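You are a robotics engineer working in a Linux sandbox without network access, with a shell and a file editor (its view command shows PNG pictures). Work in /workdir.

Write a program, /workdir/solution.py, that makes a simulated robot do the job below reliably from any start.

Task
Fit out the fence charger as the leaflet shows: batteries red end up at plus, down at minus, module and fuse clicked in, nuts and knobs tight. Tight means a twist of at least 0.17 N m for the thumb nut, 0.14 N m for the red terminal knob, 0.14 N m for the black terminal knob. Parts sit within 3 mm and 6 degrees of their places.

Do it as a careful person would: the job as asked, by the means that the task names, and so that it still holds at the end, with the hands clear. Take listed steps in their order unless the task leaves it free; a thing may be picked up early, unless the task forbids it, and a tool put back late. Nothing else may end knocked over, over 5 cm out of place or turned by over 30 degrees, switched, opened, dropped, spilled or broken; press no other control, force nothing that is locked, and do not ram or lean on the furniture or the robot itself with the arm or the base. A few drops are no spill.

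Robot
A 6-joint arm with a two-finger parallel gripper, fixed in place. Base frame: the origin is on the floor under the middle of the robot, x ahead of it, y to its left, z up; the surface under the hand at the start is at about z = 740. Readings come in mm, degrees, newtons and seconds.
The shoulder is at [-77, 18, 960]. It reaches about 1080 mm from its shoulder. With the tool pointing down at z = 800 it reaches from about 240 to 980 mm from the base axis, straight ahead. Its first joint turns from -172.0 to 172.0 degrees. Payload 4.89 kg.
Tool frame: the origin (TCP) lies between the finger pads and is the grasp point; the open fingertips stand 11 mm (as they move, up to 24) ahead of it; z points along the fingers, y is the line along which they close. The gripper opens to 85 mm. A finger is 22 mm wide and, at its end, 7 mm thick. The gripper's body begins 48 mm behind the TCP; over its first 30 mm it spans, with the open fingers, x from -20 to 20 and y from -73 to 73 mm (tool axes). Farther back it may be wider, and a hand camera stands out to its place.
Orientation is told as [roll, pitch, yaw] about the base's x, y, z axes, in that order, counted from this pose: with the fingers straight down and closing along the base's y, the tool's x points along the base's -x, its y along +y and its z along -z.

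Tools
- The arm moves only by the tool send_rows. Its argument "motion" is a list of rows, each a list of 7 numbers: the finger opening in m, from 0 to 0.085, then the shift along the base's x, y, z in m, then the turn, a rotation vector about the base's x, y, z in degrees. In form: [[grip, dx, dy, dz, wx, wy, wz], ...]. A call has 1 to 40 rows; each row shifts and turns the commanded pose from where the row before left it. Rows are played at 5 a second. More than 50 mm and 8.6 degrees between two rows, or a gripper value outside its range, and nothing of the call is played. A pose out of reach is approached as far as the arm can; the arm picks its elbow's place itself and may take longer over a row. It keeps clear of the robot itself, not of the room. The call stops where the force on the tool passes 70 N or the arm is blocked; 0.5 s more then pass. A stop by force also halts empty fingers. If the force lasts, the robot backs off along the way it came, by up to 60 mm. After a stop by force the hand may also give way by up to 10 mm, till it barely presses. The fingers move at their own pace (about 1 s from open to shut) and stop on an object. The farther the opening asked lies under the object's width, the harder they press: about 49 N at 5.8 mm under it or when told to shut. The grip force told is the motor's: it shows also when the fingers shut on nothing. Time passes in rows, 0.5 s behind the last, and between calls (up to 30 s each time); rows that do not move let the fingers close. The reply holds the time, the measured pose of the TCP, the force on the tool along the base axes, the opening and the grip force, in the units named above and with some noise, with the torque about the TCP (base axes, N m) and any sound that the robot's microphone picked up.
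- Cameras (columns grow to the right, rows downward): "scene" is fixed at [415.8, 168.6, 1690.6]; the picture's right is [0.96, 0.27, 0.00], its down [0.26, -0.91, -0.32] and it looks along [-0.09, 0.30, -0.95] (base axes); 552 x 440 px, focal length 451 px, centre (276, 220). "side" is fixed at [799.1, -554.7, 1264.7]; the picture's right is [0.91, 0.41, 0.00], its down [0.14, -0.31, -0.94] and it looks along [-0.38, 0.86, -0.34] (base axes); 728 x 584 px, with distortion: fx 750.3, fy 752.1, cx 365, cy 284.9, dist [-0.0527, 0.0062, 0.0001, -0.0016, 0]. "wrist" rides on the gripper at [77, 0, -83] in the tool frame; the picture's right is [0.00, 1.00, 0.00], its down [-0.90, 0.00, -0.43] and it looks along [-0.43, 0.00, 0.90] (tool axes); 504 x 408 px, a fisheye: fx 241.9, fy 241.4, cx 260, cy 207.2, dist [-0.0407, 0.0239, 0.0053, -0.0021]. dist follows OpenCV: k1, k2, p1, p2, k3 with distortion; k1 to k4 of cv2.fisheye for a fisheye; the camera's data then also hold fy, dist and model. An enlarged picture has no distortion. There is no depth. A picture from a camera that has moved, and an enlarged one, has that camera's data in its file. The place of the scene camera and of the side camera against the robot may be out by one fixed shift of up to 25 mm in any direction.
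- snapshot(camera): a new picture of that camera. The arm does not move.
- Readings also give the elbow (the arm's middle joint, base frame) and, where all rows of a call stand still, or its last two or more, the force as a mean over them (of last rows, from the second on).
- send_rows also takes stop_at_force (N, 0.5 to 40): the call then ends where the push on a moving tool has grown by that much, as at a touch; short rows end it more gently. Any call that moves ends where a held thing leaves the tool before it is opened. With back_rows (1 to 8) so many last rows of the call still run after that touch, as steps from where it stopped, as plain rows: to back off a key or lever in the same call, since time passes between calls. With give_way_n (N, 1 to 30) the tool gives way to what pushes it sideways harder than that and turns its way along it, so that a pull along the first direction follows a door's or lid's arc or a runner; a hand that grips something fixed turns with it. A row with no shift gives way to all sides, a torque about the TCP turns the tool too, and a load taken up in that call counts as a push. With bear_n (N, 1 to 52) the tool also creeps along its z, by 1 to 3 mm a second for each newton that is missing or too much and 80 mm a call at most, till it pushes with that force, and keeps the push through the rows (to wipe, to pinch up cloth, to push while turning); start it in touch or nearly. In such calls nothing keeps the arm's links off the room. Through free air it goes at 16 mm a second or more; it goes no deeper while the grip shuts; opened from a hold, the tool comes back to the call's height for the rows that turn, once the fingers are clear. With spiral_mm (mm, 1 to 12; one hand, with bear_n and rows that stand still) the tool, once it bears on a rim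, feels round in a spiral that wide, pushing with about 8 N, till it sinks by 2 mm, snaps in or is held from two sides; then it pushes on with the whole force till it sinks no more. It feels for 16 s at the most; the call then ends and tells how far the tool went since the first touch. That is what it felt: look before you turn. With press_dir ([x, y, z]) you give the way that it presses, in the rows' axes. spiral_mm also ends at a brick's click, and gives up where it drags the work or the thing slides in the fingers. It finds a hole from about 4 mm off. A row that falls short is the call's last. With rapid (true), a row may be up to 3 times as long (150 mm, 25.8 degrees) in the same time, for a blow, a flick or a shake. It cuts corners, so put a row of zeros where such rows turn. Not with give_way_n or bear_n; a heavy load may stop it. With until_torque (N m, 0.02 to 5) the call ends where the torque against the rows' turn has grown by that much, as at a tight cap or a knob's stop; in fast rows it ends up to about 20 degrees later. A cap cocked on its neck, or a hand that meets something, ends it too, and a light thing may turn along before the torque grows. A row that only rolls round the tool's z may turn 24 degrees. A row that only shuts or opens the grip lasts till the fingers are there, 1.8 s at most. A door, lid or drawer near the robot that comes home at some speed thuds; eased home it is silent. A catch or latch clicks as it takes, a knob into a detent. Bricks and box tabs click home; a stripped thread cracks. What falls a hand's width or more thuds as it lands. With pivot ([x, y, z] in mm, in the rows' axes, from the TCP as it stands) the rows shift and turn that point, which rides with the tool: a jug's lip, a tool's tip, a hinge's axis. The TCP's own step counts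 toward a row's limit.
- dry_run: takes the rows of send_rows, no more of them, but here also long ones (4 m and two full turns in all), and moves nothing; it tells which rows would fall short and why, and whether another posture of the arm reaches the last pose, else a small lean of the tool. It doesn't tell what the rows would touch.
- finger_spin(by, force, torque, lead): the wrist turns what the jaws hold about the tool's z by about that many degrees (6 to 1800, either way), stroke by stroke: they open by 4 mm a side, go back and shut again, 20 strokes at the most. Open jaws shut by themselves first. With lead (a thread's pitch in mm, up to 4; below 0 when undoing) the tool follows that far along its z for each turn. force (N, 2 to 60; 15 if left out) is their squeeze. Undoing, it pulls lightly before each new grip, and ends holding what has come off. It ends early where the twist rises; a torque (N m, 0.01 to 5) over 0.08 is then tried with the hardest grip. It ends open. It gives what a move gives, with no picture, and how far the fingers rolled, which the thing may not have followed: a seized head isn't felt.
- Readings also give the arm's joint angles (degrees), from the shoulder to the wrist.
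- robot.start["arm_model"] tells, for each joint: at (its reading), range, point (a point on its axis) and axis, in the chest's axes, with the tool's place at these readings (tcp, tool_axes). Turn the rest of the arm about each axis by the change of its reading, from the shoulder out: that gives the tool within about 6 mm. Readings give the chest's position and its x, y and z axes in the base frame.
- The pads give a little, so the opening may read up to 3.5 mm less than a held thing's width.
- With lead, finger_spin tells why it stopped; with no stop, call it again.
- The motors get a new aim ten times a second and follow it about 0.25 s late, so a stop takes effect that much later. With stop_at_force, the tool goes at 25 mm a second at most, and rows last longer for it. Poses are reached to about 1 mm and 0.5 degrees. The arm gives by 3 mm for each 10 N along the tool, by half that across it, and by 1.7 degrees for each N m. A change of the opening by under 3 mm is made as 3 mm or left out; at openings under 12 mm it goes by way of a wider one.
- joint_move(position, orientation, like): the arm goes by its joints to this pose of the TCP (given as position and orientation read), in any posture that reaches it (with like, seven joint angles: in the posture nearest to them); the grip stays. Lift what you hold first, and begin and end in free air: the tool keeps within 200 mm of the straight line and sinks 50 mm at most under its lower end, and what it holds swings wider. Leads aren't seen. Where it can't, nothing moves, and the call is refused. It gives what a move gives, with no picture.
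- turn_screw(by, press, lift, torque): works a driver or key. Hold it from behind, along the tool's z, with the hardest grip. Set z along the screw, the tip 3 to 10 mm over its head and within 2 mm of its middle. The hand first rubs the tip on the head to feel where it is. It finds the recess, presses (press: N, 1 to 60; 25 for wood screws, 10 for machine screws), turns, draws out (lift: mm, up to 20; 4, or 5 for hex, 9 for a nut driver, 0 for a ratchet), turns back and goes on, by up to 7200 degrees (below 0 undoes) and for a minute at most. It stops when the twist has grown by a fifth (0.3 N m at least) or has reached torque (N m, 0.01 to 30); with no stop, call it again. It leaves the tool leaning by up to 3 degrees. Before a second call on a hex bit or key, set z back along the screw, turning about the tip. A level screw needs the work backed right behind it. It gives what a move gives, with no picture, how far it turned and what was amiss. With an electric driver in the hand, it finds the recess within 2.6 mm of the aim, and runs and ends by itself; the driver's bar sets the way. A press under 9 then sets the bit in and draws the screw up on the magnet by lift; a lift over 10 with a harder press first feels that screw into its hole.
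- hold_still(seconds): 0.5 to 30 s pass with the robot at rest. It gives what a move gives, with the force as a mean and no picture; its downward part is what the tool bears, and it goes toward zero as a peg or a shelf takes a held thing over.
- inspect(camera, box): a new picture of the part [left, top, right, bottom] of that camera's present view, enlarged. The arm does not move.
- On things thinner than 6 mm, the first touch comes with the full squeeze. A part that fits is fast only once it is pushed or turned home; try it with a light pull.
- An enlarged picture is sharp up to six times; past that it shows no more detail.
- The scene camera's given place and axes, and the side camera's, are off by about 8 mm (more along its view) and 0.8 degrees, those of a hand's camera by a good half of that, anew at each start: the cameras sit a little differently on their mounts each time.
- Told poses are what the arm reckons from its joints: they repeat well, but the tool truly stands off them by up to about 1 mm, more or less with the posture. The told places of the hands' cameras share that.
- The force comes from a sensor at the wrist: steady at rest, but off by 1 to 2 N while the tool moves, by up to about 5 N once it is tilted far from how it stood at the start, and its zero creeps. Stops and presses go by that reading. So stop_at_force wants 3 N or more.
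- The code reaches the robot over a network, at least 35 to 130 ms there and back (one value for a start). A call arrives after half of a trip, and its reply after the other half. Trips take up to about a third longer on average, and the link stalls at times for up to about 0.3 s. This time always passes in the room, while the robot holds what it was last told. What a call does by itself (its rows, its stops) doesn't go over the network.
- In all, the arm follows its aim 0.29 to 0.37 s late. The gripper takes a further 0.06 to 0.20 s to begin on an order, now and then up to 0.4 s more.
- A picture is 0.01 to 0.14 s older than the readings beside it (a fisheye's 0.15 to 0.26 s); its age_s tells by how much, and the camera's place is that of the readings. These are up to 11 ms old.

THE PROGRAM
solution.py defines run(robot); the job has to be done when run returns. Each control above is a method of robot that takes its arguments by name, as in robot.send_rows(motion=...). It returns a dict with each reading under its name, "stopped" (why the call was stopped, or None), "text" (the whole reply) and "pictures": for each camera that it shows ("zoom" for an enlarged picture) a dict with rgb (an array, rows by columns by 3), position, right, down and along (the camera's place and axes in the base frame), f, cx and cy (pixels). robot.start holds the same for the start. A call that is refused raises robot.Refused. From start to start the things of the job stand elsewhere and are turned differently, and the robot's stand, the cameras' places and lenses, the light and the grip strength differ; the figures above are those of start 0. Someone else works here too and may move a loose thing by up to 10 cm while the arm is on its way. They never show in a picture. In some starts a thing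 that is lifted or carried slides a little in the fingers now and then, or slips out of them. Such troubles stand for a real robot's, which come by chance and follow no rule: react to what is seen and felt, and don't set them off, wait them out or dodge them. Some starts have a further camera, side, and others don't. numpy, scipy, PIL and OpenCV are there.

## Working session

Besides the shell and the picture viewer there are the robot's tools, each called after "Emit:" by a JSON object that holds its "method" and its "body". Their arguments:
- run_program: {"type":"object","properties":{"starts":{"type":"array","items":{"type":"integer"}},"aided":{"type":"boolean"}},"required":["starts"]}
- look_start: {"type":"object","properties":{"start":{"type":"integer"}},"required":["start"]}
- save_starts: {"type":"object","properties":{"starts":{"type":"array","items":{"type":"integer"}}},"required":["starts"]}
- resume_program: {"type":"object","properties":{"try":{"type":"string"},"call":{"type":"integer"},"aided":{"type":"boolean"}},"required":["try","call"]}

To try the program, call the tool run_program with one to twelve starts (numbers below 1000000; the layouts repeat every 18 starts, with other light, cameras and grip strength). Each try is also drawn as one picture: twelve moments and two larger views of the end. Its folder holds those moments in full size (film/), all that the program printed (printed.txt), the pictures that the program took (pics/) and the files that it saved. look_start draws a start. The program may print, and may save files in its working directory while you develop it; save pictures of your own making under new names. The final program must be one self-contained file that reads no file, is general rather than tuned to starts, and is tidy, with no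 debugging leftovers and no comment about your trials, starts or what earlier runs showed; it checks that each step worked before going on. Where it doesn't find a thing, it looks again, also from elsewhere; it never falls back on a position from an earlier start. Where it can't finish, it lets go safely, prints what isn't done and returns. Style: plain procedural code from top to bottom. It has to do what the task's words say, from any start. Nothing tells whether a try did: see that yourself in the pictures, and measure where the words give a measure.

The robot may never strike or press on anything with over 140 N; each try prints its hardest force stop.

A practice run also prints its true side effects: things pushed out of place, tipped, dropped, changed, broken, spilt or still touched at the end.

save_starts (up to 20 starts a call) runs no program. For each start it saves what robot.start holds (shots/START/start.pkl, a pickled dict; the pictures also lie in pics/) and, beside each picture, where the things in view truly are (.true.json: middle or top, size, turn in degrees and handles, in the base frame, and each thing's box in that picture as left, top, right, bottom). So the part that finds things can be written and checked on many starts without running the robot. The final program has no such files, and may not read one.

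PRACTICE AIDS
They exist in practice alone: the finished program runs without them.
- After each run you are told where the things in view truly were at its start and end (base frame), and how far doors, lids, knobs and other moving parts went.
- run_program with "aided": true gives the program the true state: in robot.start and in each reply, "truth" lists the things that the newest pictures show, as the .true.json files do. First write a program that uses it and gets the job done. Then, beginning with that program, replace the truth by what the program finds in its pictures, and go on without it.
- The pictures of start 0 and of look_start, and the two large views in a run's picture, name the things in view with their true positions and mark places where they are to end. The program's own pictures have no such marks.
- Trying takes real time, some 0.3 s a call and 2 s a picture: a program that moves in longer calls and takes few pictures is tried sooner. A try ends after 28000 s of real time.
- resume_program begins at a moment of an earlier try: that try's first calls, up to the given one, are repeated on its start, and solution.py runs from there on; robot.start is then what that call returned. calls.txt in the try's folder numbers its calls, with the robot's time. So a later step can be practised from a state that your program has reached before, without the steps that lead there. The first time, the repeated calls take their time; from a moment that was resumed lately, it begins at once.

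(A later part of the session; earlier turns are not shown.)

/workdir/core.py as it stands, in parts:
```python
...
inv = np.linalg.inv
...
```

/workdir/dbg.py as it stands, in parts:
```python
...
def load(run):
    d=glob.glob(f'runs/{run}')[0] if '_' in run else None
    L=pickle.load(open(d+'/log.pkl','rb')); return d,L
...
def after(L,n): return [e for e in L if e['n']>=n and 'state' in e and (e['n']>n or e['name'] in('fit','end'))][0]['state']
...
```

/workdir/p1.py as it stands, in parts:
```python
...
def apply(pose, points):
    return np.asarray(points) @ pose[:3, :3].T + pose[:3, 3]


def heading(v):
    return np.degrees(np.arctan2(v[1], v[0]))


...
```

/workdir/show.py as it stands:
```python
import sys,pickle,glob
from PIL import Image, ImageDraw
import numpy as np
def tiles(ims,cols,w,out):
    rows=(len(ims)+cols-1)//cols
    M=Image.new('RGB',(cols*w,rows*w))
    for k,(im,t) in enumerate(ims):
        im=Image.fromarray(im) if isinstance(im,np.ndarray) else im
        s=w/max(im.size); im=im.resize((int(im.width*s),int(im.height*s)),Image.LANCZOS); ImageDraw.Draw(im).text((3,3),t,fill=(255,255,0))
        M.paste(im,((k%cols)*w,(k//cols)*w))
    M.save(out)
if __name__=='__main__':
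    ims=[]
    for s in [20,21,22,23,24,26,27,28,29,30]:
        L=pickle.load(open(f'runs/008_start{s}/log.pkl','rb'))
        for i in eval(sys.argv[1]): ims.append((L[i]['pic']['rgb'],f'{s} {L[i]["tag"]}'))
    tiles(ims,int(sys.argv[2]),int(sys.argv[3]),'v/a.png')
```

Emit:
{"method": "run_program", "body": {"starts": [1,2,3,4,5,6,7,8,9,10,11,15], "aided": true}}

```text
start 1: the program ran to its end; ended at 645 s after 330 calls; force stops 0; side effects: none; picture: runs/010_start1/film.png
truly, at the start (base frame, mm): fence charger case middle [282.0, 615.0, 785.0], turned 122.0 degrees; battery middle [8.0, 819.0, 762.0], turned -45.0 degrees; battery middle [47.0, 778.0, 762.0], turned -45.0 degrees; battery middle [86.0, 739.0, 762.0], turned -45.0 degrees; battery middle [73.0, 884.0, 762.0], turned -45.0 degrees; battery middle [113.0, 844.0, 762.0], turned -45.0 degrees; battery middle [151.0, 804.0, 762.0], turned -45.0 degrees; battery cover middle [579.0, 353.0, 761.0], turned -98.0 degrees; thumb nut middle [151.0, 488.0, 747.0], turned -83.0 degrees; thumb nut middle [182.0, 451.0, 747.0], turned -44.0 degrees; red terminal knob middle [239.0, 457.0, 751.0], turned 20.0 degrees; black terminal knob middle [342.0, 404.0, 751.0], turned -21.0 degrees; pulse module middle [504.0, 562.0, 755.0], turned -136.0 degrees; blade fuse middle [422.0, 383.0, 744.0], turned 56.0 degrees
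truly, at the end (base frame, mm): fence charger case middle [282.0, 615.0, 785.0], turned 122.0 degrees; battery middle [269.0, 591.0, 779.0], turned 146.0 degrees; battery middle [358.0, 537.0, 779.0], turned 163.0 degrees; battery middle [309.0, 617.0, 779.0], turned -177.0 degrees; battery middle [70.0, 881.0, 762.0], turned -44.0 degrees; battery middle [334.0, 577.0, 779.0], turned 167.0 degrees; battery middle [294.0, 552.0, 779.0], turned 165.0 degrees; battery cover middle [579.0, 353.0, 761.0], turned -98.0 degrees; thumb nut middle [151.0, 488.0, 747.0], turned -83.0 degrees; thumb nut middle [182.0, 451.0, 747.0], turned -44.0 degrees; red terminal knob middle [239.0, 457.0, 751.0], turned 20.0 degrees; black terminal knob middle [342.0, 404.0, 751.0], turned -21.0 degrees; pulse module middle [504.0, 562.0, 755.0], turned -136.0 degrees; blade fuse middle [422.0, 383.0, 744.0], turned 56.0 degrees; leaflet middle [490.0, 811.0, 873.0], turned -39.0 degrees
146 270s Trying again: the case is no longer where it was.
170 319s Trying again: the case is no longer where it was.
195 370s Trying again: the case is no longer where it was.
221 422s Trying again: the case is no longer where it was.
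247 474s Trying again: the case is no longer where it was.
273 525s Trying again: the case is no longer where it was.
295 572s Trying again: the case is no longer where it was.
319 622s Trying again: the case is no longer where it was.
319 622s Stopped: the battery could not be fitted.
330 645s not done: ['battery', 'cover', 'nut', 'nut', 'module', 'fuse', 'red knob', 'black knob']
calls 330 clock 644.9 real 446 cpu 29

start 2: the program ran to its end; ended at 478 s after 229 calls; force stops 0; side effects: none; picture: runs/010_start2/film.png
truly, at the start (base frame, mm): fence charger case middle [325.0, 657.0, 785.0], turned -49.0 degrees; battery middle [79.0, 890.0, 762.0], turned -45.0 degrees; battery middle [117.0, 849.0, 762.0], turned -45.0 degrees; battery middle [157.0, 809.0, 762.0], turned -45.0 degrees; battery middle [144.0, 955.0, 762.0], turned -45.0 degrees; battery middle [184.0, 915.0, 762.0], turned -45.0 degrees; battery middle [222.0, 874.0, 762.0], turned -45.0 degrees; battery cover middle [570.0, 415.0, 761.0], turned -120.0 degrees; thumb nut middle [127.0, 691.0, 747.0], turned -65.0 degrees; thumb nut middle [215.0, 484.0, 747.0], turned -95.0 degrees; red terminal knob middle [214.0, 567.0, 751.0], turned 139.0 degrees; black terminal knob middle [304.0, 492.0, 751.0], turned -48.0 degrees; pulse module middle [530.0, 566.0, 770.0], turned -45.0 degrees; blade fuse middle [431.0, 482.0, 744.0], turned -123.0 degrees; tree spindle middle [739.0, 244.0, 854.0], turned -45.0 degrees
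truly, at the end (base frame, mm): fence charger case middle [325.0, 657.0, 785.0], turned -49.0 degrees; battery middle [79.0, 890.0, 762.0], turned -45.0 degrees; battery middle [117.0, 849.0, 762.0], turned -45.0 degrees; battery middle [152.0, 806.0, 762.0], turned -45.0 degrees; battery middle [144.0, 955.0, 762.0], turned -45.0 degrees; battery middle [184.0, 915.0, 762.0], turned -45.0 degrees; battery middle [222.0, 874.0, 762.0], turned -45.0 degrees; battery cover middle [570.0, 415.0, 761.0], turned -120.0 degrees; thumb nut middle [127.0, 691.0, 747.0], turned -65.0 degrees; thumb nut middle [215.0, 484.0, 747.0], turned -95.0 degrees; red terminal knob middle [214.0, 567.0, 751.0], turned 139.0 degrees; black terminal knob middle [304.0, 492.0, 751.0], turned -48.0 degrees; pulse module middle [530.0, 566.0, 770.0], turned -45.0 degrees; blade fuse middle [431.0, 482.0, 744.0], turned -123.0 degrees; leaflet middle [610.0, 768.0, 873.0], turned -45.0 degrees
41 77s Trying again: the case is no longer where it was.
66 131s Trying again: the case is no longer where it was.
92 185s Trying again: the case is no longer where it was.
115 236s Trying again: the case is no longer where it was.
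141 291s Trying again: the case is no longer where it was.
169 348s Trying again: the case is no longer where it was.
196 404s Trying again: the case is no longer where it was.
220 456s Trying again: the case is no longer where it was.
220 456s Stopped: the battery could not be fitted.
229 478s not done: ['battery', 'battery', 'battery', 'battery', 'battery', 'battery', 'cover', 'nut', 'nut', 'module', 'fuse', 'red knob', 'black knob']
calls 229 clock 477.5 real 327 cpu 25

start 3: the program ran to its end; ended at 926 s after 525 calls; force stops 0; side effects: none; picture: runs/010_start3/film.png
truly, at the start (base frame, mm): fence charger case middle [397.0, 645.0, 785.0], turned -39.0 degrees; battery middle [79.0, 819.0, 762.0], turned -45.0 degrees; battery middle [117.0, 778.0, 762.0], turned -45.0 degrees; battery middle [157.0, 739.0, 762.0], turned -45.0 degrees; battery middle [144.0, 884.0, 762.0], turned -45.0 degrees; battery middle [184.0, 844.0, 762.0], turned -45.0 degrees; battery middle [222.0, 804.0, 762.0], turned -45.0 degrees; battery cover middle [632.0, 340.0, 761.0], turned -14.0 degrees; thumb nut middle [217.0, 653.0, 747.0], turned 94.0 degrees; thumb nut middle [256.0, 609.0, 747.0], turned -117.0 degrees; red terminal knob middle [261.0, 537.0, 751.0], turned -159.0 degrees; black terminal knob middle [393.0, 471.0, 751.0], turned 37.0 degrees; pulse module middle [530.0, 495.0, 770.0], turned -45.0 degrees; blade fuse middle [395.0, 386.0, 744.0], turned -169.0 degrees
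truly, at the end (base frame, mm): fence charger case middle [397.0, 645.0, 785.0], turned -39.0 degrees; battery middle [402.0, 671.0, 779.0], turned -179.0 degrees; battery middle [299.0, 693.0, 779.0], turned 159.0 degrees; battery middle [365.0, 700.0, 779.0], turned 151.0 degrees; battery middle [336.0, 664.0, 779.0], turned -174.0 degrees; battery middle [328.0, 730.0, 779.0], turned 110.0 degrees; battery middle [372.0, 634.0, 779.0], turned 157.0 degrees; battery cover middle [351.0, 682.0, 809.0], turned 142.0 degrees; thumb nut middle [291.0, 730.0, 821.0], turned 83.0 degrees; thumb nut middle [410.0, 635.0, 821.0], turned -137.0 degrees; red terminal knob middle [261.0, 537.0, 751.0], turned -159.0 degrees; black terminal knob middle [393.0, 471.0, 751.0], turned 37.0 degrees; pulse module middle [509.0, 598.0, 803.0], turned -38.0 degrees; blade fuse middle [60.0, 609.0, 744.0], turned -1.0 degrees; leaflet middle [539.0, 791.0, 873.0], turned -44.0 degrees
428 775s Trying again: the fingers did not get hold of the fuse.
522 921s Stopped: the fuse could not be fitted.
525 926s not done: ['fuse', 'red knob', 'black knob']
calls 525 clock 925.8 real 735 cpu 29

start 4: the program ran to its end; ended at 736 s after 444 calls; force stops 0; side effects: none; picture: runs/010_start4/film.png
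truly, at the start (base frame, mm): fence charger case middle [326.0, 634.0, 785.0], turned -41.0 degrees; battery middle [44.0, 784.0, 762.0], turned -45.0 degrees; battery middle [82.0, 743.0, 762.0], turned -45.0 degrees; battery middle [122.0, 703.0, 762.0], turned -45.0 degrees; battery middle [109.0, 849.0, 762.0], turned -45.0 degrees; battery middle [148.0, 809.0, 762.0], turned -45.0 degrees; battery middle [187.0, 768.0, 762.0], turned -45.0 degrees; battery cover middle [470.0, 230.0, 761.0], turned 46.0 degrees; thumb nut middle [148.0, 617.0, 747.0], turned 18.0 degrees; thumb nut middle [235.0, 539.0, 747.0], turned -70.0 degrees; red terminal knob middle [279.0, 457.0, 751.0], turned -74.0 degrees; black terminal knob middle [241.0, 405.0, 751.0], turned -32.0 degrees; pulse module middle [560.0, 500.0, 755.0], turned 38.0 degrees; blade fuse middle [453.0, 417.0, 762.0], turned -45.0 degrees
truly, at the end (base frame, mm): fence charger case middle [326.0, 634.0, 785.0], turned -41.0 degrees; battery middle [331.0, 661.0, 779.0], turned -169.0 degrees; battery middle [229.0, 686.0, 779.0], turned 152.0 degrees; battery middle [296.0, 692.0, 779.0], turned 154.0 degrees; battery middle [260.0, 723.0, 779.0], turned 107.0 degrees; battery middle [265.0, 656.0, 779.0], turned 164.0 degrees; battery middle [300.0, 625.0, 779.0], turned 143.0 degrees; battery cover middle [280.0, 674.0, 809.0], turned 140.0 degrees; thumb nut middle [148.0, 617.0, 747.0], turned 18.0 degrees; thumb nut middle [233.0, 537.0, 747.0], turned -64.0 degrees; red terminal knob middle [279.0, 457.0, 751.0], turned -74.0 degrees; black terminal knob middle [241.0, 405.0, 751.0], turned -32.0 degrees; pulse module middle [560.0, 500.0, 755.0], turned 38.0 degrees; blade fuse middle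 [453.0, 417.0, 762.0], turned -45.0 degrees; leaflet middle [529.0, 796.0, 873.0], turned -40.0 degrees
36 69s Trying again: the case is no longer where it was.
83 155s Trying again: the case is no longer where it was.
281 498s Trying again: the case is no longer where it was.
307 535s Trying again: the case is no longer where it was.
328 566s Trying again: the case is no longer where it was.
350 598s Trying again: the case is no longer where it was.
370 627s Trying again: the case is no longer where it was.
394 661s Trying again: the case is no longer where it was.
413 690s Trying again: the case is no longer where it was.
434 721s Trying again: the case is no longer where it was.
434 721s Stopped: the nut could not be fitted.
444 736s not done: ['nut', 'nut', 'module', 'fuse', 'red knob', 'black knob']
calls 444 clock 735.6 real 541 cpu 38

start 5: the program ran to its end; ended at 295 s after 170 calls; force stops 0; side effects: none; picture: runs/010_start5/film.png
truly, at the start (base frame, mm): fence charger case middle [588.0, 258.0, 785.0], turned 108.0 degrees; battery middle [535.0, 573.0, 762.0], turned -90.0 degrees; battery middle [533.0, 517.0, 762.0], turned -90.0 degrees; battery middle [533.0, 461.0, 762.0], turned -90.0 degrees; battery middle [627.0, 573.0, 762.0], turned -90.0 degrees; battery middle [627.0, 517.0, 762.0], turned -90.0 degrees; battery middle [625.0, 461.0, 762.0], turned -90.0 degrees; battery cover middle [455.0, -177.0, 761.0], turned -46.0 degrees; thumb nut middle [449.0, 327.0, 747.0], turned -140.0 degrees; thumb nut middle [398.0, 304.0, 747.0], turned 91.0 degrees; red terminal knob middle [392.0, 212.0, 751.0], turned 24.0 degrees; black terminal knob middle [453.0, 23.0, 751.0], turned 129.0 degrees; pulse module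 middle [671.0, -57.0, 755.0], turned 180.0 degrees; blade fuse middle [556.0, -42.0, 744.0], turned -66.0 degrees
truly, at the end (base frame, mm): fence charger case middle [588.0, 258.0, 785.0], turned 108.0 degrees; battery middle [569.0, 238.0, 779.0], turned 109.0 degrees; battery middle [584.0, 194.0, 779.0], turned 152.0 degrees; battery middle [644.0, 164.0, 779.0], turned 153.0 degrees; battery middle [627.0, 573.0, 762.0], turned -90.0 degrees; battery middle [627.0, 517.0, 762.0], turned -90.0 degrees; battery middle [313.0, 217.0, 757.0], turned 129.0 degrees; battery cover middle [455.0, -177.0, 761.0], turned -46.0 degrees; thumb nut middle [449.0, 327.0, 747.0], turned -140.0 degrees; thumb nut middle [398.0, 304.0, 747.0], turned 91.0 degrees; red terminal knob middle [392.0, 212.0, 751.0], turned 24.0 degrees; black terminal knob middle [453.0, 23.0, 751.0], turned 129.0 degrees; pulse module middle [671.0, -57.0, 755.0], turned 180.0 degrees; blade fuse middle [556.0, -42.0, 744.0], turned -66.0 degrees; leaflet middle [869.0, 146.0, 873.0], turned -87.0 degrees
/workdir/core.py:645: RuntimeWarning: invalid value encountered in arccos
  lean, spin = np.degrees(np.arccos(min(back[2], 1))), abs(spin_of(tool))
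152 268s Trying again: there is no room to grip the battery.
156 274s Trying again: there is no room to grip the battery.
160 280s Trying again: there is no room to grip the battery.
164 286s Trying again: there is no room to grip the battery.
168 292s Trying again: there is no room to grip the battery.
168 292s Stopped: the battery could not be fitted.
170 295s not done: ['battery', 'battery', 'battery', 'cover', 'nut', 'nut', 'module', 'fuse', 'red knob', 'black knob']
calls 170 clock 294.8 real 222 cpu 19

start 6: the program ran to its end; ended at 587 s after 312 calls; force stops 0; side effects: none; picture: runs/010_start6/film.png
truly, at the start (base frame, mm): fence charger case middle [613.0, 201.0, 785.0], turned -82.0 degrees; battery middle [535.0, 523.0, 762.0], turned -90.0 degrees; battery middle [533.0, 467.0, 762.0], turned -90.0 degrees; battery middle [533.0, 411.0, 762.0], turned -90.0 degrees; battery middle [627.0, 523.0, 762.0], turned -90.0 degrees; battery middle [627.0, 467.0, 762.0], turned -90.0 degrees; battery middle [625.0, 411.0, 762.0], turned -90.0 degrees; battery cover middle [549.0, -232.0, 761.0], turned -160.0 degrees; thumb nut middle [320.0, 186.0, 747.0], turned -55.0 degrees; thumb nut middle [439.0, 256.0, 747.0], turned 129.0 degrees; red terminal knob middle [471.0, 53.0, 751.0], turned 94.0 degrees; black terminal knob middle [446.0, 134.0, 751.0], turned -72.0 degrees; pulse module middle [696.0, 8.0, 755.0], turned -69.0 degrees; blade fuse middle [491.0, -5.0, 744.0], turned -50.0 degrees
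truly, at the end (base frame, mm): fence charger case middle [613.0, 201.0, 785.0], turned -82.0 degrees; battery middle [635.0, 217.0, 779.0], turned 132.0 degrees; battery middle [574.0, 303.0, 779.0], turned 111.0 degrees; battery middle [628.0, 264.0, 779.0], turned 117.0 degrees; battery middle [622.0, 310.0, 779.0], turned 65.0 degrees; battery middle [581.0, 258.0, 779.0], turned 155.0 degrees; battery middle [588.0, 211.0, 779.0], turned 97.0 degrees; battery cover middle [604.0, 260.0, 809.0], turned -82.0 degrees; thumb nut middle [320.0, 186.0, 747.0], turned -55.0 degrees; thumb nut middle [439.0, 256.0, 747.0], turned 129.0 degrees; red terminal knob middle [471.0, 53.0, 751.0], turned 94.0 degrees; black terminal knob middle [446.0, 134.0, 751.0], turned -72.0 degrees; pulse module middle [696.0, 8.0, 755.0], turned -69.0 degrees; blade fuse middle [491.0, -5.0, 744.0], turned -50.0 degrees; leaflet middle [843.0, 117.0, 873.0], turned -95.0 degrees
37 73s Trying again: the case is no longer where it was.
63 126s Trying again: the case is no longer where it was.
105 210s Trying again: the case is no longer where it was.
152 300s Trying again: the case is no longer where it was.
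282 541s Trying again: there is no room to grip the nut.
286 547s Trying again: there is no room to grip the nut.
290 553s Trying again: there is no room to grip the nut.
294 559s Trying again: there is no room to grip the nut.
298 565s Trying again: there is no room to grip the nut.
302 571s Trying again: there is no room to grip the nut.
306 578s Trying again: there is no room to grip the nut.
310 584s Trying again: there is no room to grip the nut.
310 584s Stopped: the nut could not be fitted.
312 587s not done: ['nut', 'nut', 'module', 'fuse', 'red knob', 'black knob']
calls 312 clock 586.7 real 423 cpu 34

start 7: the program ran to its end; ended at 489 s after 260 calls; force stops 0; side effects: none; picture: runs/010_start7/film.png
truly, at the start (base frame, mm): fence charger case middle [394.0, 712.0, 785.0], turned -46.0 degrees; battery middle [114.0, 854.0, 762.0], turned -45.0 degrees; battery middle [153.0, 814.0, 762.0], turned -45.0 degrees; battery middle [192.0, 774.0, 762.0], turned -45.0 degrees; battery middle [179.0, 919.0, 762.0], turned -45.0 degrees; battery middle [219.0, 880.0, 762.0], turned -45.0 degrees; battery middle [257.0, 839.0, 762.0], turned -45.0 degrees; battery cover middle [583.0, 291.0, 761.0], turned 127.0 degrees; thumb nut middle [279.0, 614.0, 747.0], turned 122.0 degrees; thumb nut middle [223.0, 659.0, 747.0], turned 115.0 degrees; red terminal knob middle [349.0, 527.0, 751.0], turned 179.0 degrees; black terminal knob middle [400.0, 431.0, 751.0], turned -96.0 degrees; pulse module middle [663.0, 624.0, 755.0], turned 21.0 degrees; blade fuse middle [577.0, 445.0, 744.0], turned 139.0 degrees
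truly, at the end (base frame, mm): fence charger case middle [394.0, 712.0, 785.0], turned -46.0 degrees; battery middle [112.0, 854.0, 762.0], turned -45.0 degrees; battery middle [303.0, 773.0, 779.0], turned 162.0 degrees; battery middle [369.0, 772.0, 779.0], turned 147.0 degrees; battery middle [179.0, 919.0, 762.0], turned -45.0 degrees; battery middle [219.0, 880.0, 762.0], turned -45.0 degrees; battery middle [257.0, 839.0, 762.0], turned -45.0 degrees; battery cover middle [583.0, 291.0, 761.0], turned 127.0 degrees; thumb nut middle [279.0, 614.0, 747.0], turned 122.0 degrees; thumb nut middle [223.0, 659.0, 747.0], turned 115.0 degrees; red terminal knob middle [349.0, 527.0, 751.0], turned 179.0 degrees; black terminal knob middle [400.0, 431.0, 751.0], turned -96.0 degrees; pulse module middle [663.0, 624.0, 755.0], turned 21.0 degrees; blade fuse middle [577.0, 445.0, 744.0], turned 139.0 degrees; leaflet middle [513.0, 929.0, 873.0], turned -35.0 degrees
85 156s Trying again: the case is no longer where it was.
110 203s Trying again: the case is no longer where it was.
133 247s Trying again: the case is no longer where it was.
158 293s Trying again: the case is no longer where it was.
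179 335s Trying again: the case is no longer where it was.
200 377s Trying again: the case is no longer where it was.
226 425s Trying again: the case is no longer where it was.
251 471s Trying again: the case is no longer where it was.
251 471s Stopped: the battery could not be fitted.
260 489s not done: ['battery', 'battery', 'battery', 'battery', 'cover', 'nut', 'nut', 'module', 'fuse', 'red knob', 'black knob']
calls 260 clock 489.4 real 368 cpu 29

start 8: the program ran to its end; ended at 1247 s after 675 calls; force stops 0; side effects: none; picture: runs/010_start8/film.png
truly, at the start (base frame, mm): fence charger case middle [286.0, 640.0, 785.0], turned 136.0 degrees; battery middle [8.0, 819.0, 762.0], turned -45.0 degrees; battery middle [47.0, 778.0, 762.0], turned -45.0 degrees; battery middle [86.0, 739.0, 762.0], turned -45.0 degrees; battery middle [73.0, 884.0, 762.0], turned -45.0 degrees; battery middle [113.0, 844.0, 762.0], turned -45.0 degrees; battery middle [151.0, 804.0, 762.0], turned -45.0 degrees; battery cover middle [539.0, 318.0, 761.0], turned -69.0 degrees; thumb nut middle [91.0, 510.0, 747.0], turned -5.0 degrees; thumb nut middle [251.0, 536.0, 747.0], turned -171.0 degrees; red terminal knob middle [329.0, 447.0, 751.0], turned 44.0 degrees; black terminal knob middle [106.0, 439.0, 751.0], turned -22.0 degrees; pulse module middle [460.0, 495.0, 770.0], turned -45.0 degrees; blade fuse middle [359.0, 329.0, 744.0], turned -33.0 degrees
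truly, at the end (base frame, mm): fence charger case middle [286.0, 640.0, 785.0], turned 136.0 degrees; battery middle [345.0, 615.0, 779.0], turned 152.0 degrees; battery middle [380.0, 583.0, 779.0], turned -172.0 degrees; battery middle [312.0, 649.0, 779.0], turned -150.0 degrees; battery middle [279.0, 615.0, 779.0], turned -166.0 degrees; battery middle [347.0, 550.0, 779.0], turned 152.0 degrees; battery middle [312.0, 582.0, 779.0], turned 151.0 degrees; battery cover middle [328.0, 599.0, 809.0], turned 136.0 degrees; thumb nut middle [384.0, 546.0, 821.0], turned -50.0 degrees; thumb nut middle [275.0, 652.0, 821.0], turned 174.0 degrees; red terminal knob middle [265.0, 714.0, 799.0], turned 61.0 degrees; black terminal knob middle [225.0, 753.0, 799.0], turned -22.0 degrees; pulse module middle [180.0, 699.0, 802.0], turned -44.0 degrees; blade fuse middle [219.0, 661.0, 794.0], turned 136.0 degrees; leaflet middle [531.0, 749.0, 873.0], turned -41.0 degrees
77 149s Trying again: the case is no longer where it was.
104 197s Trying again: the case is no longer where it was.
124 238s Trying again: the case is no longer where it was.
148 283s Trying again: the case is no longer where it was.
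627 1168s Trying again: the black knob is not on its seat.
673 1244s Stopped: no loose black knob is to be seen.
675 1247s not done: ['black knob']
calls 675 clock 1247.0 real 1190 cpu 47

start 9: the program ran to its end; ended at 1430 s after 761 calls; force stops 0; side effects: none; picture: runs/010_start9/film.png
truly, at the start (base frame, mm): fence charger case middle [513.0, 612.0, 785.0], turned -41.0 degrees; battery middle [220.0, 819.0, 762.0], turned -45.0 degrees; battery middle [259.0, 778.0, 762.0], turned -45.0 degrees; battery middle [298.0, 739.0, 762.0], turned -45.0 degrees; battery middle [285.0, 884.0, 762.0], turned -45.0 degrees; battery middle [325.0, 844.0, 762.0], turned -45.0 degrees; battery middle [363.0, 804.0, 762.0], turned -45.0 degrees; battery cover middle [748.0, 306.0, 761.0], turned 157.0 degrees; thumb nut middle [467.0, 510.0, 747.0], turned -50.0 degrees; thumb nut middle [315.0, 550.0, 747.0], turned 21.0 degrees; red terminal knob middle [447.0, 420.0, 751.0], turned -111.0 degrees; black terminal knob middle [487.0, 456.0, 751.0], turned -86.0 degrees; pulse module middle [674.0, 614.0, 755.0], turned -146.0 degrees; blade fuse middle [789.0, 540.0, 744.0], turned -56.0 degrees
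truly, at the end (base frame, mm): fence charger case middle [513.0, 612.0, 785.0], turned -41.0 degrees; battery middle [447.0, 700.0, 779.0], turned 107.0 degrees; battery middle [483.0, 669.0, 779.0], turned 130.0 degrees; battery middle [488.0, 603.0, 779.0], turned 129.0 degrees; battery middle [451.0, 634.0, 779.0], turned -178.0 degrees; battery middle [518.0, 639.0, 779.0], turned 167.0 degrees; battery middle [417.0, 665.0, 779.0], turned 166.0 degrees; battery cover middle [467.0, 650.0, 809.0], turned 139.0 degrees; thumb nut middle [525.0, 602.0, 821.0], turned -62.0 degrees; thumb nut middle [410.0, 701.0, 821.0], turned -6.0 degrees; red terminal knob middle [447.0, 420.0, 751.0], turned -111.0 degrees; black terminal knob middle [487.0, 456.0, 751.0], turned -86.0 degrees; pulse module middle [315.0, 566.0, 755.0], turned -24.0 degrees; blade fuse middle [789.0, 540.0, 744.0], turned -56.0 degrees; leaflet middle [667.0, 859.0, 873.0], turned -39.0 degrees
38 72s Trying again: the case is no longer where it was.
66 129s Trying again: the case is no longer where it was.
89 180s Trying again: the case is no longer where it was.
114 233s Trying again: the case is no longer where it was.
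135 282s Trying again: the case is no longer where it was.
161 335s Trying again: the case is no longer where it was.
181 383s Trying again: the case is no longer where it was.
224 473s Trying again: the case is no longer where it was.
244 520s Trying again: the case is no longer where it was.
267 570s Trying again: the case is no longer where it was.
288 619s Trying again: the case is no longer where it was.
460 919s Trying again: the case is no longer where it was.
/workdir/core.py:645: RuntimeWarning: invalid value encountered in arccos
  lean, spin = np.degrees(np.arccos(min(back[2], 1))), abs(spin_of(tool))
739 1396s Trying again: the module is no longer where it was.
758 1426s Stopped: the module could not be fitted.
761 1430s not done: ['module', 'fuse', 'red knob', 'black knob']
calls 761 clock 1430.0 real 1063 cpu 58

start 10: the program ran to its end; ended at 564 s after 279 calls; force stops 0; side effects: none; picture: runs/010_start10/film.png
truly, at the start (base frame, mm): fence charger case middle [312.0, 578.0, 785.0], turned 135.0 degrees; battery middle [43.0, 784.0, 762.0], turned -45.0 degrees; battery middle [82.0, 743.0, 762.0], turned -45.0 degrees; battery middle [121.0, 703.0, 762.0], turned -45.0 degrees; battery middle [108.0, 849.0, 762.0], turned -45.0 degrees; battery middle [148.0, 809.0, 762.0], turned -45.0 degrees; battery middle [187.0, 768.0, 762.0], turned -45.0 degrees; battery cover middle [612.0, 301.0, 761.0], turned 144.0 degrees; thumb nut middle [44.0, 560.0, 747.0], turned 57.0 degrees; thumb nut middle [166.0, 585.0, 747.0], turned -48.0 degrees; red terminal knob middle [317.0, 422.0, 751.0], turned -55.0 degrees; black terminal knob middle [282.0, 360.0, 751.0], turned 14.0 degrees; pulse module middle [495.0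, 460.0, 770.0], turned -45.0 degrees; blade fuse middle [410.0, 337.0, 744.0], turned -35.0 degrees
truly, at the end (base frame, mm): fence charger case middle [312.0, 578.0, 785.0], turned 135.0 degrees; battery middle [371.0, 554.0, 779.0], turned 168.0 degrees; battery middle [405.0, 520.0, 779.0], turned 178.0 degrees; battery middle [338.0, 586.0, 779.0], turned -169.0 degrees; battery middle [108.0, 849.0, 762.0], turned -45.0 degrees; battery middle [148.0, 809.0, 762.0], turned -45.0 degrees; battery middle [188.0, 770.0, 762.0], turned -45.0 degrees; battery cover middle [612.0, 301.0, 761.0], turned 144.0 degrees; thumb nut middle [44.0, 560.0, 747.0], turned 57.0 degrees; thumb nut middle [166.0, 585.0, 747.0], turned -48.0 degrees; red terminal knob middle [317.0, 422.0, 751.0], turned -55.0 degrees; black terminal knob middle [282.0, 360.0, 751.0], turned 14.0 degrees; pulse module middle [495.0, 460.0, 770.0], turned -45.0 degrees; blade fuse middle [410.0, 337.0, 744.0], turned -35.0 degrees; leaflet middle [567.0, 679.0, 873.0], turned -51.0 degrees
107 202s Trying again: the case is no longer where it was.
129 249s Trying again: the case is no longer where it was.
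151 296s Trying again: the case is no longer where it was.
174 346s Trying again: the case is no longer where it was.
200 397s Trying again: the case is no longer where it was.
223 445s Trying again: the case is no longer where it was.
244 492s Trying again: the case is no longer where it was.
270 543s Trying again: the case is no longer where it was.
270 543s Stopped: the battery could not be fitted.
279 564s not done: ['battery', 'battery', 'battery', 'cover', 'nut', 'nut', 'module', 'fuse', 'red knob', 'black knob']
calls 279 clock 563.5 real 418 cpu 35

start 11: the program ran to its end; ended at 1992 s after 1272 calls; force stops 0; side effects: none; picture: runs/010_start11/film.png
truly, at the start (base frame, mm): fence charger case middle [419.0, 622.0, 785.0], turned -33.0 degrees; battery middle [114.0, 784.0, 762.0], turned -45.0 degrees; battery middle [153.0, 743.0, 762.0], turned -45.0 degrees; battery middle [192.0, 703.0, 762.0], turned -45.0 degrees; battery middle [179.0, 849.0, 762.0], turned -45.0 degrees; battery middle [219.0, 809.0, 762.0], turned -45.0 degrees; battery middle [257.0, 768.0, 762.0], turned -45.0 degrees; battery cover middle [479.0, 245.0, 761.0], turned -175.0 degrees; thumb nut middle [324.0, 526.0, 747.0], turned -44.0 degrees; thumb nut middle [264.0, 455.0, 747.0], turned -2.0 degrees; red terminal knob middle [274.0, 364.0, 751.0], turned 140.0 degrees; black terminal knob middle [388.0, 453.0, 751.0], turned 177.0 degrees; pulse module middle [638.0, 331.0, 755.0], turned -100.0 degrees; blade fuse middle [523.0, 417.0, 762.0], turned -45.0 degrees; leaflet middle [634.0, 716.0, 873.0], turned -42.0 degrees
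truly, at the end (base frame, mm): fence charger case middle [418.0, 619.0, 785.0], turned -35.0 degrees; battery middle [420.0, 646.0, 779.0], turned -175.0 degrees; battery middle [317.0, 661.0, 779.0], turned 167.0 degrees; battery middle [382.0, 672.0, 779.0], turned 141.0 degrees; battery middle [355.0, 634.0, 779.0], turned -173.0 degrees; battery middle [343.0, 700.0, 779.0], turned 110.0 degrees; battery middle [394.0, 607.0, 779.0], turned 143.0 degrees; battery cover middle [369.0, 653.0, 809.0], turned 145.0 degrees; thumb nut middle [431.0, 610.0, 821.0], turned -55.0 degrees; thumb nut middle [306.0, 696.0, 821.0], turned -5.0 degrees; red terminal knob middle [274.0, 364.0, 751.0], turned 140.0 degrees; black terminal knob middle [388.0, 453.0, 751.0], turned 177.0 degrees; pulse module middle [638.0, 334.0, 755.0], turned -101.0 degrees; blade fuse middle [523.0, 417.0, 762.0], turned -45.0 degrees; leaflet middle [634.0, 716.0, 873.0], turned -42.0 degrees
97 186s Trying again: the case is no longer where it was.
461 838s Trying again: the module does not go onto its seat.
581 1006s Trying again: the module does not go onto its seat.
696 1170s Trying again: the module does not go onto its seat.
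814 1337s Trying again: the module does not go onto its seat.
928 1498s Trying again: the module does not go onto its seat.
1039 1655s Trying again: the module does not go onto its seat.
1155 1818s Trying again: the module does not go onto its seat.
1262 1971s Trying again: the module does not go onto its seat.
1262 1971s Stopped: the module could not be fitted.
1272 1992s not done: ['module', 'fuse', 'red knob', 'black knob']
calls 1272 clock 1991.5 real 2221 cpu 35

start 15: the program ran to its end; ended at 1122 s after 683 calls; force stops 0; side effects: none; picture: runs/010_start15/film.png
truly, at the start (base frame, mm): fence charger case middle [334.0, 616.0, 785.0], turned -34.0 degrees; battery middle [44.0, 784.0, 762.0], turned -45.0 degrees; battery middle [82.0, 743.0, 762.0], turned -45.0 degrees; battery middle [122.0, 703.0, 762.0], turned -45.0 degrees; battery middle [109.0, 849.0, 762.0], turned -45.0 degrees; battery middle [148.0, 809.0, 762.0], turned -45.0 degrees; battery middle [187.0, 768.0, 762.0], turned -45.0 degrees; battery cover middle [621.0, 339.0, 761.0], turned -177.0 degrees; thumb nut middle [146.0, 624.0, 747.0], turned -43.0 degrees; thumb nut middle [227.0, 493.0, 747.0], turned 58.0 degrees; red terminal knob middle [320.0, 445.0, 751.0], turned -134.0 degrees; black terminal knob middle [303.0, 393.0, 751.0], turned 159.0 degrees; pulse module middle [517.0, 404.0, 755.0], turned -140.0 degrees; blade fuse middle [441.0, 333.0, 744.0], turned -3.0 degrees
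truly, at the end (base frame, mm): fence charger case middle [334.0, 615.0, 785.0], turned -34.0 degrees; battery middle [337.0, 641.0, 779.0], turned -178.0 degrees; battery middle [232.0, 655.0, 779.0], turned 152.0 degrees; battery middle [297.0, 667.0, 779.0], turned 154.0 degrees; battery middle [258.0, 695.0, 779.0], turned 89.0 degrees; battery middle [270.0, 629.0, 779.0], turned -155.0 degrees; battery middle [309.0, 603.0, 779.0], turned 144.0 degrees; battery cover middle [284.0, 648.0, 809.0], turned -34.0 degrees; thumb nut middle [221.0, 691.0, 821.0], turned -54.0 degrees; thumb nut middle [347.0, 606.0, 821.0], turned -17.0 degrees; red terminal knob middle [320.0, 445.0, 751.0], turned -134.0 degrees; black terminal knob middle [303.0, 393.0, 751.0], turned 159.0 degrees; pulse module middle [448.0, 576.0, 802.0], turned -34.0 degrees; blade fuse middle [100.0, 486.0, 744.0], turned -5.0 degrees; leaflet middle [555.0, 729.0, 873.0], turned -49.0 degrees
62 115s Trying again: the case is no longer where it was.
457 783s Trying again: the module does not go onto its seat.
680 1118s Stopped: the fuse could not be fitted.
683 1122s not done: ['fuse', 'red knob', 'black knob']
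calls 683 clock 1122.4 real 974 cpu 37
```

```bash
cd /workdir; for s in 1 2 4 6 7 8 9 10; do echo $s: $(grep "  case" runs/010_start$s/log.txt | awk '{printf "%s:%s ", $1,$NF}' | cut -c1-150); done; python dbg.py 400 010_start1:146 010_start2:41 010_start4:36,281 010_start6:37 010_start7:85 010_start9:38,460
```

```text
1: 38:0.69 61:0.62 81:0.56 106:0.6 127:0.83 146:0.52 156:0.79 170:0.45 179:0.8 195:0.49 205:0.76 221:0.5 231:0.76 247:0.47 257:0.73 273:0.48 284:0.78 295
2: 41:0.44 50:0.81 66:0.48 76:0.82 92:0.41 102:0.82 115:0.43 125:0.82 141:0.54 153:0.82 169:0.43 180:0.82 196:0.4 204:0.82 220:0.44 229:0.83
4: 36:0.48 46:0.8 61:0.62 83:0.53 94:0.78 106:0.64 132:0.56 152:0.57 184:0.75 196:0.75 217:0.72 257:0.78 281:0.38 291:0.73 307:0.38 317:0.74 328:0.37 338
6: 37:0.54 48:0.8 63:0.35 72:0.79 84:0.58 105:0.43 114:0.78 128:0.61 152:0.52 163:0.78 179:0.6 203:0.69 221:0.64 245:0.69 271:0.59 284:0.8 288:0.83 292:0
7: 36:0.64 59:0.6 85:0.5 96:0.79 110:0.51 120:0.79 133:0.5 144:0.79 158:0.5 167:0.78 179:0.53 189:0.8 200:0.51 211:0.79 226:0.51 235:0.78 251:0.48 260:0.
8: 37:0.56 59:0.68 77:0.55 88:0.82 104:0.53 113:0.82 124:0.54 134:0.83 148:0.54 157:0.82 173:0.57 194:0.62 216:0.82 240:0.59 263:0.63 286:0.87 345:0.91 4
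9: 38:0.49 50:0.84 66:0.53 77:0.83 89:0.53 99:0.84 114:0.53 124:0.83 135:0.53 145:0.83 161:0.52 169:0.83 181:0.53 189:0.83 202:0.57 224:0.5 233:0.82 244:
10: 39:0.66 63:0.61 87:0.61 107:0.51 117:0.89 129:0.5 137:0.87 151:0.52 162:0.87 174:0.51 184:0.88 200:0.52 209:0.89 223:0.52 233:0.89 244:0.52 254:0.89 2
```

View /workdir/v/a.png

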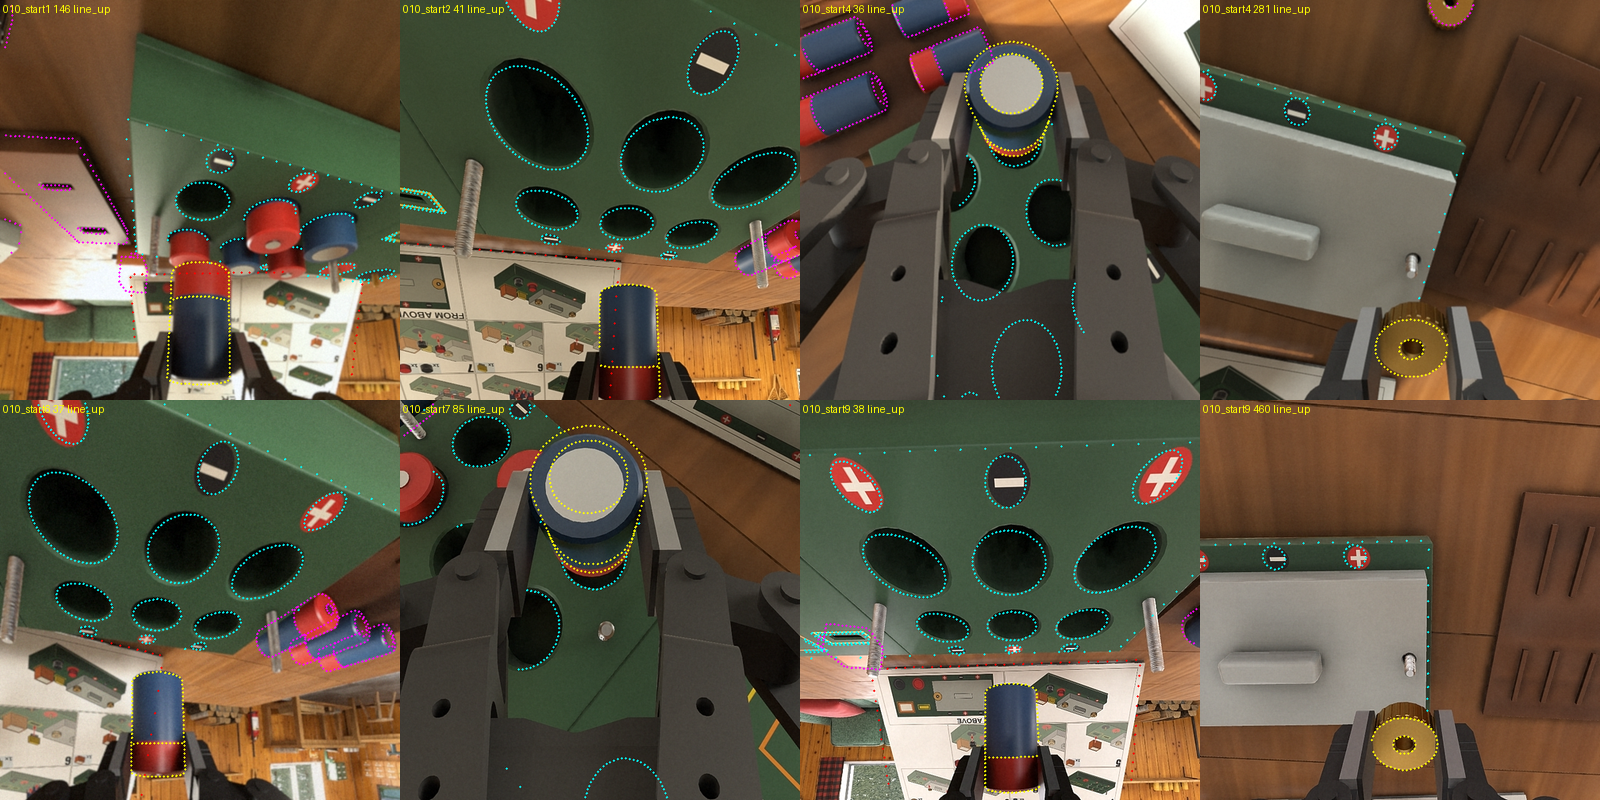

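```bash
cd /workdir && f(){ grep -v "tighten\|stroke" runs/010_start$1/log.txt | awk -v a=$2 -v b=$3 '$1>=a && $1<=b' | cut -d' ' -f1,3- | cut -c1-120; echo; }; f 11 340 400 | head -22; f 15 340 530 | grep -v "try [2-9]\|try 1[0-7]\|push"| head -34; f 5 95 152; f 3 405 450
```

```text
363   screwed nut 2147 0.33
364   seen nut height 0.7 score 0.97
364 fitted nut 0.7
364 == fit ('module',)
366 module at [634. 332. 755.] 0.77 grip 44 60 1.1 rest False
368   close look [-1.2  1.   0.   0.  -0.  -0.1] 0.94
373   gripped module gap 44.0 force [-0.6 -0.5  0.2] touched False
376   case [0.04 1.56 0.   0.   0.   0.18] 0.73
377   hold [-0.9 -0.6  1.3] [-0.   0.   0.8] 0.91
381   try 0 in by 0.1 force [0.  0.2 1.1] off [-0.5 -0. ] 
386   try 1 in by -0.2 force [-0.7 -2.1  2.5] off [ 0.1 -0.6] 
388   hold [ 0.  -0.3  0.1] [0.  0.1 0.2] 0.95
390   try 2 in by -0.5 force [-0.3 -0.2  0.1] off [ 0.  -0.5] 
395   try 3 in by -0.1 force [-0.5  0.6 -0.1] off [-0.1 -0.5] 
399   try 4 in by 0.3 force [0.1 0.6 0.5] off [0.3 0.4] 

352   screwed nut 2162 0.31
353   seen nut height 1.3 score 0.94
353 fitted nut 1.3
353 == fit ('module',)
355 module at [520. 398. 755.] 0.87 grip 44 60 2.1 rest False
357   close look [ 0.3 -1.   0.   0.   0.  -0. ] 0.83
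366   gripped module gap 44.0 force [-4.6  0.8  0.3] touched False
369   case [0.12 0.66 0.   0.   0.   0.05] 0.83
370   hold [-9.7 -2.3 10.6] [  0.1 -30.6   0.6] 0.78
372   case [-0.04  0.11  0.    0.    0.   -0.05] 0.87
373   hold [ 0.7  0.5 -0.9] [ 0.  0. -0.] 0.65
377   try 0 in by -0.1 force [ 0.2 -0.5  1.5] off [ 0.1 -0.2] 
380   try 1 in by -0.1 force [-0.5  0.2  1.3] off [0.  0.1] 
382   hold [11.2  0.1 -7.3] [-0.  27.7  0.2] 0.94
403   hold [-0.5  0.2  0.6] [-0.  -0.5 -0.1] 0.89
420   hold [ 0.1  0.  -0.5] [0.  0.1 0. ] 0.94
435   hold [-0.4 -0.3  0.4] [-0.  -0.5 -0. ] 0.9
453   hold [-0.4  0.1  1. ] [-0.  -0.9 -0. ] 0.87
455   try 18 in by 0.7 force [0.4 1.3 1.4] off [-0.6  0.1] 
457 Trying again: the module does not go onto its seat.
459   hold [ 0.1 -0.2 -1. ] [0.  2.5 0.1] 0.92
466   case [-0.93 -1.32  0.    0.    0.   -0.33] 0.81
468 module at [519. 398. 755.] 0.75 grip 44 60 2.1 rest False
470   close look [ 0.4 -1.   0.  -0.   0.   0. ] 0.83
479   gripped module gap 44.0 force [-4.3  0.5  0.5] touched False
482   case [0.64 0.61 0.   0.   0.   0.13] 0.87
483   hold [ 0.8 -1.4  0.4] [-0. -0.  1.] 0.91
487   try 0 in by 1.7 force [-0.2  0.3  1.6] off [0.  0.1] 
504   seen module height 0.1 score 0.71
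504 fitted module 0.1
504 == fit ('fuse',)
506 fuse at [440. 327. 744.] 0.97 grip 29 45 0.3 rest True
508   close look [ 0.1  0.8  0.   0.  -0.   0.3] 0.91
512   gripped fuse gap 28.8 force [-0.3 -0.   1. ] touched False
101   case [-0.06  0.84  0.    0.    0.   -0.04] 0.85
103 battery at [380. 106. 756.] 0.86 grip 33 49 0.1 rest True
105   close look [-0.9  0.4  0.   0.   0.  -0. ] 0.79
114   gripped battery gap 32.5 force [-0.2  0.7  0.4] touched False
117   hold [-0.2  1.2  1. ] [-0.  -0.2 -0.3] 0.96
128   case [ 0.16 -0.01  0.    0.    0.    0.05] 0.85
130 battery at [317. 291. 756.] 0.88 grip 59.6 75.6 2.4 rest True
132   close look [ 1.6  0.2  0.  -0.  -0.   0.5] 0.9
136   gripped battery gap 61.6 force [0.  0.5 0.9] touched False
139   hold [-0.7  0.8 -0.2] [ 0.   0.1 -0.2] 0.91
150   case [-0.15  0.13  0.    0.    0.   -0.02] 0.84
152 Trying again: there is no room to grip the battery.

414   case [-0.45  0.01  0.    0.    0.    0.17] 0.67
416 fuse at [ 53. 663. 745.] 0.99 grip 29 45 0.1 rest True
418   close look [ 0.2  0.1  0.   0.  -0.  -0.1] 0.91
427   gripped fuse gap 20.0 force [-1.1  0.3  0. ] touched False
428 Trying again: the fingers did not get hold of the fuse.
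431   case [-0.36 -0.09  0.    0.    0.    0.12] 0.68
433 fuse at [ 62. 606. 745.] 0.95 grip 29 45 0.1 rest True
435   close look [ 0.4 -0.   0.  -0.  -0.   0.3] 0.91
443   gripped fuse gap 28.8 force [-0.6  0.4  0.2] touched False
446   hold [-1.2 -0.1  1. ] [ 0.  -1.8 -0.1] 0.88
```

```bash
cd /workdir && cat > t14.py <<'E'
from dbg import *
N={'battery':'battery','cover':'battery cover','nut':'thumb nut','module':'pulse module','fuse':'blade fuse','red knob':'red terminal knob','black knob':'black terminal knob'}
H={'battery':30.75,'cover':21.25,'nut':7,'module':24,'fuse':16,'red knob':11,'black knob':11}
for r in sys.argv[1:]:
    d,L=load(r); case=None
    for e in L:
        T=e.get('reply',{}).get('truth') or []
        for t in T:
            if 'case' in t['name']: case=t
        if e['name']=='inspect' and e['by'][-2]=='measure_hold' and e['state']['held']['kind'] in('module','fuse'):
            s=e['state']; a=after(L,e['n']); k=s['held']['kind']
            if not a['held']: continue
            p=s['tool']@inv(a['held']['hold']); t=[t for t in T if t['name']==N[k]][0]
            R=s['case'][:3,:3].T
            print(r,e['n'],k,'part err',R@(apply(p,H[k]*Z)-t['centre']),'case err',R@(s['case'][:3,3]-3*Z-case['centre']),'yaw',round(heading(p[:3,0]),1),t['yaw'],round(heading(s['case'][:3,0]),1),case['yaw'],'tilt',t['tilt'])
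E
python t14.py 010_start11 | head -12;  python t14.py 010_start15 010_start3 010_start8 009_start0 | grep module; python dbg.py 500 010_start11:376,377 010_start15:370
```

```text
010_start11 377 module part err [1.44 1.42 1.04] case err [-0.27  2.37  0.14] yaw 146.0 146.0 -33.7 -33.0 tilt 0
010_start11 388 module part err [0.74 1.19 1.16] case err [-0.27  2.37  0.14] yaw 146.4 147.0 -33.7 -33.0 tilt 1
010_start11 406 module part err [0.62 1.39 1.98] case err [-0.27  2.37  0.14] yaw 146.2 147.0 -33.7 -33.0 tilt 1
010_start11 425 module part err [0.81 1.07 1.09] case err [-0.27  2.37  0.14] yaw 146.2 147.0 -33.7 -33.0 tilt 3
010_start11 440 module part err [1.62 1.42 0.83] case err [-0.27  2.37  0.14] yaw 146.2 147.0 -33.7 -33.0 tilt 1
010_start11 457 module part err [0.66 1.46 0.67] case err [0.56 2.93 0.14] yaw 146.2 147.0 -33.7 -33.0 tilt 1
010_start11 490 module part err [1.85 1.09 0.79] case err [0.56 2.31 0.14] yaw 145.9 146.0 -33.8 -33.0 tilt 2
010_start11 501 module part err [0.97 1.59 0.96] case err [0.56 2.31 0.14] yaw 145.9 146.0 -33.8 -33.0 tilt 1
010_start11 522 module part err [1.21 1.48 1.46] case err [0.56 2.31 0.14] yaw 146.3 147.0 -33.8 -33.0 tilt 1
010_start11 539 module part err [1.39 1.42 0.44] case err [0.56 2.31 0.14] yaw 146.2 147.0 -33.8 -33.0 tilt 1
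010_start11 556 module part err [0.43 1.17 0.73] case err [0.56 2.31 0.14] yaw 146.3 147.0 -33.8 -33.0 tilt 1
010_start11 575 module part err [0.83 0.76 1.21] case err [0.56 2.31 0.14] yaw 146.2 147.0 -33.8 -33.0 tilt 1
010_start15 370 module part err [1.62 1.37 2.42] case err [ 0.74 -0.32 -0.46] yaw 145.7 -34.0 -34.1 -34.0 tilt 1
010_start15 373 module part err [1.05 1.35 1.92] case err [ 0.65 -0.25 -0.46] yaw 146.0 -34.0 -34.2 -34.0 tilt 31
010_start15 382 module part err [ 0.92 -0.96  0.54] case err [ 0.65 -0.25 -0.46] yaw 145.8 -34.0 -34.2 -34.0 tilt 31
010_start15 403 module part err [ 0.94 -1.49  1.11] case err [ 0.65 -0.25 -0.46] yaw 145.8 -34.0 -34.2 -34.0 tilt 3
010_start15 420 module part err [ 1.11 -1.11  0.37] case err [ 0.65 -0.25 -0.46] yaw 145.8 -34.0 -34.2 -34.0 tilt 3
010_start15 435 module part err [ 1.41 -1.08  0.82] case err [ 0.65 -0.25 -0.46] yaw 145.7 -34.0 -34.2 -34.0 tilt 3
010_start15 453 module part err [ 1.3  -1.36  0.07] case err [ 0.65 -0.25 -0.46] yaw 145.6 -34.0 -34.2 -34.0 tilt 2Traceback (most recent call last):
  File "/workdir/t14.py", line 13, in <module>
    p=s['tool']@inv(a['held']['hold']); t=[t for t in T if t['name']==N[k]][0]
                                          ~~~~~~~~~~~~~~~~~~~~~~~~~~~~~~~~~^^^
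IndexError: list index out of range
```

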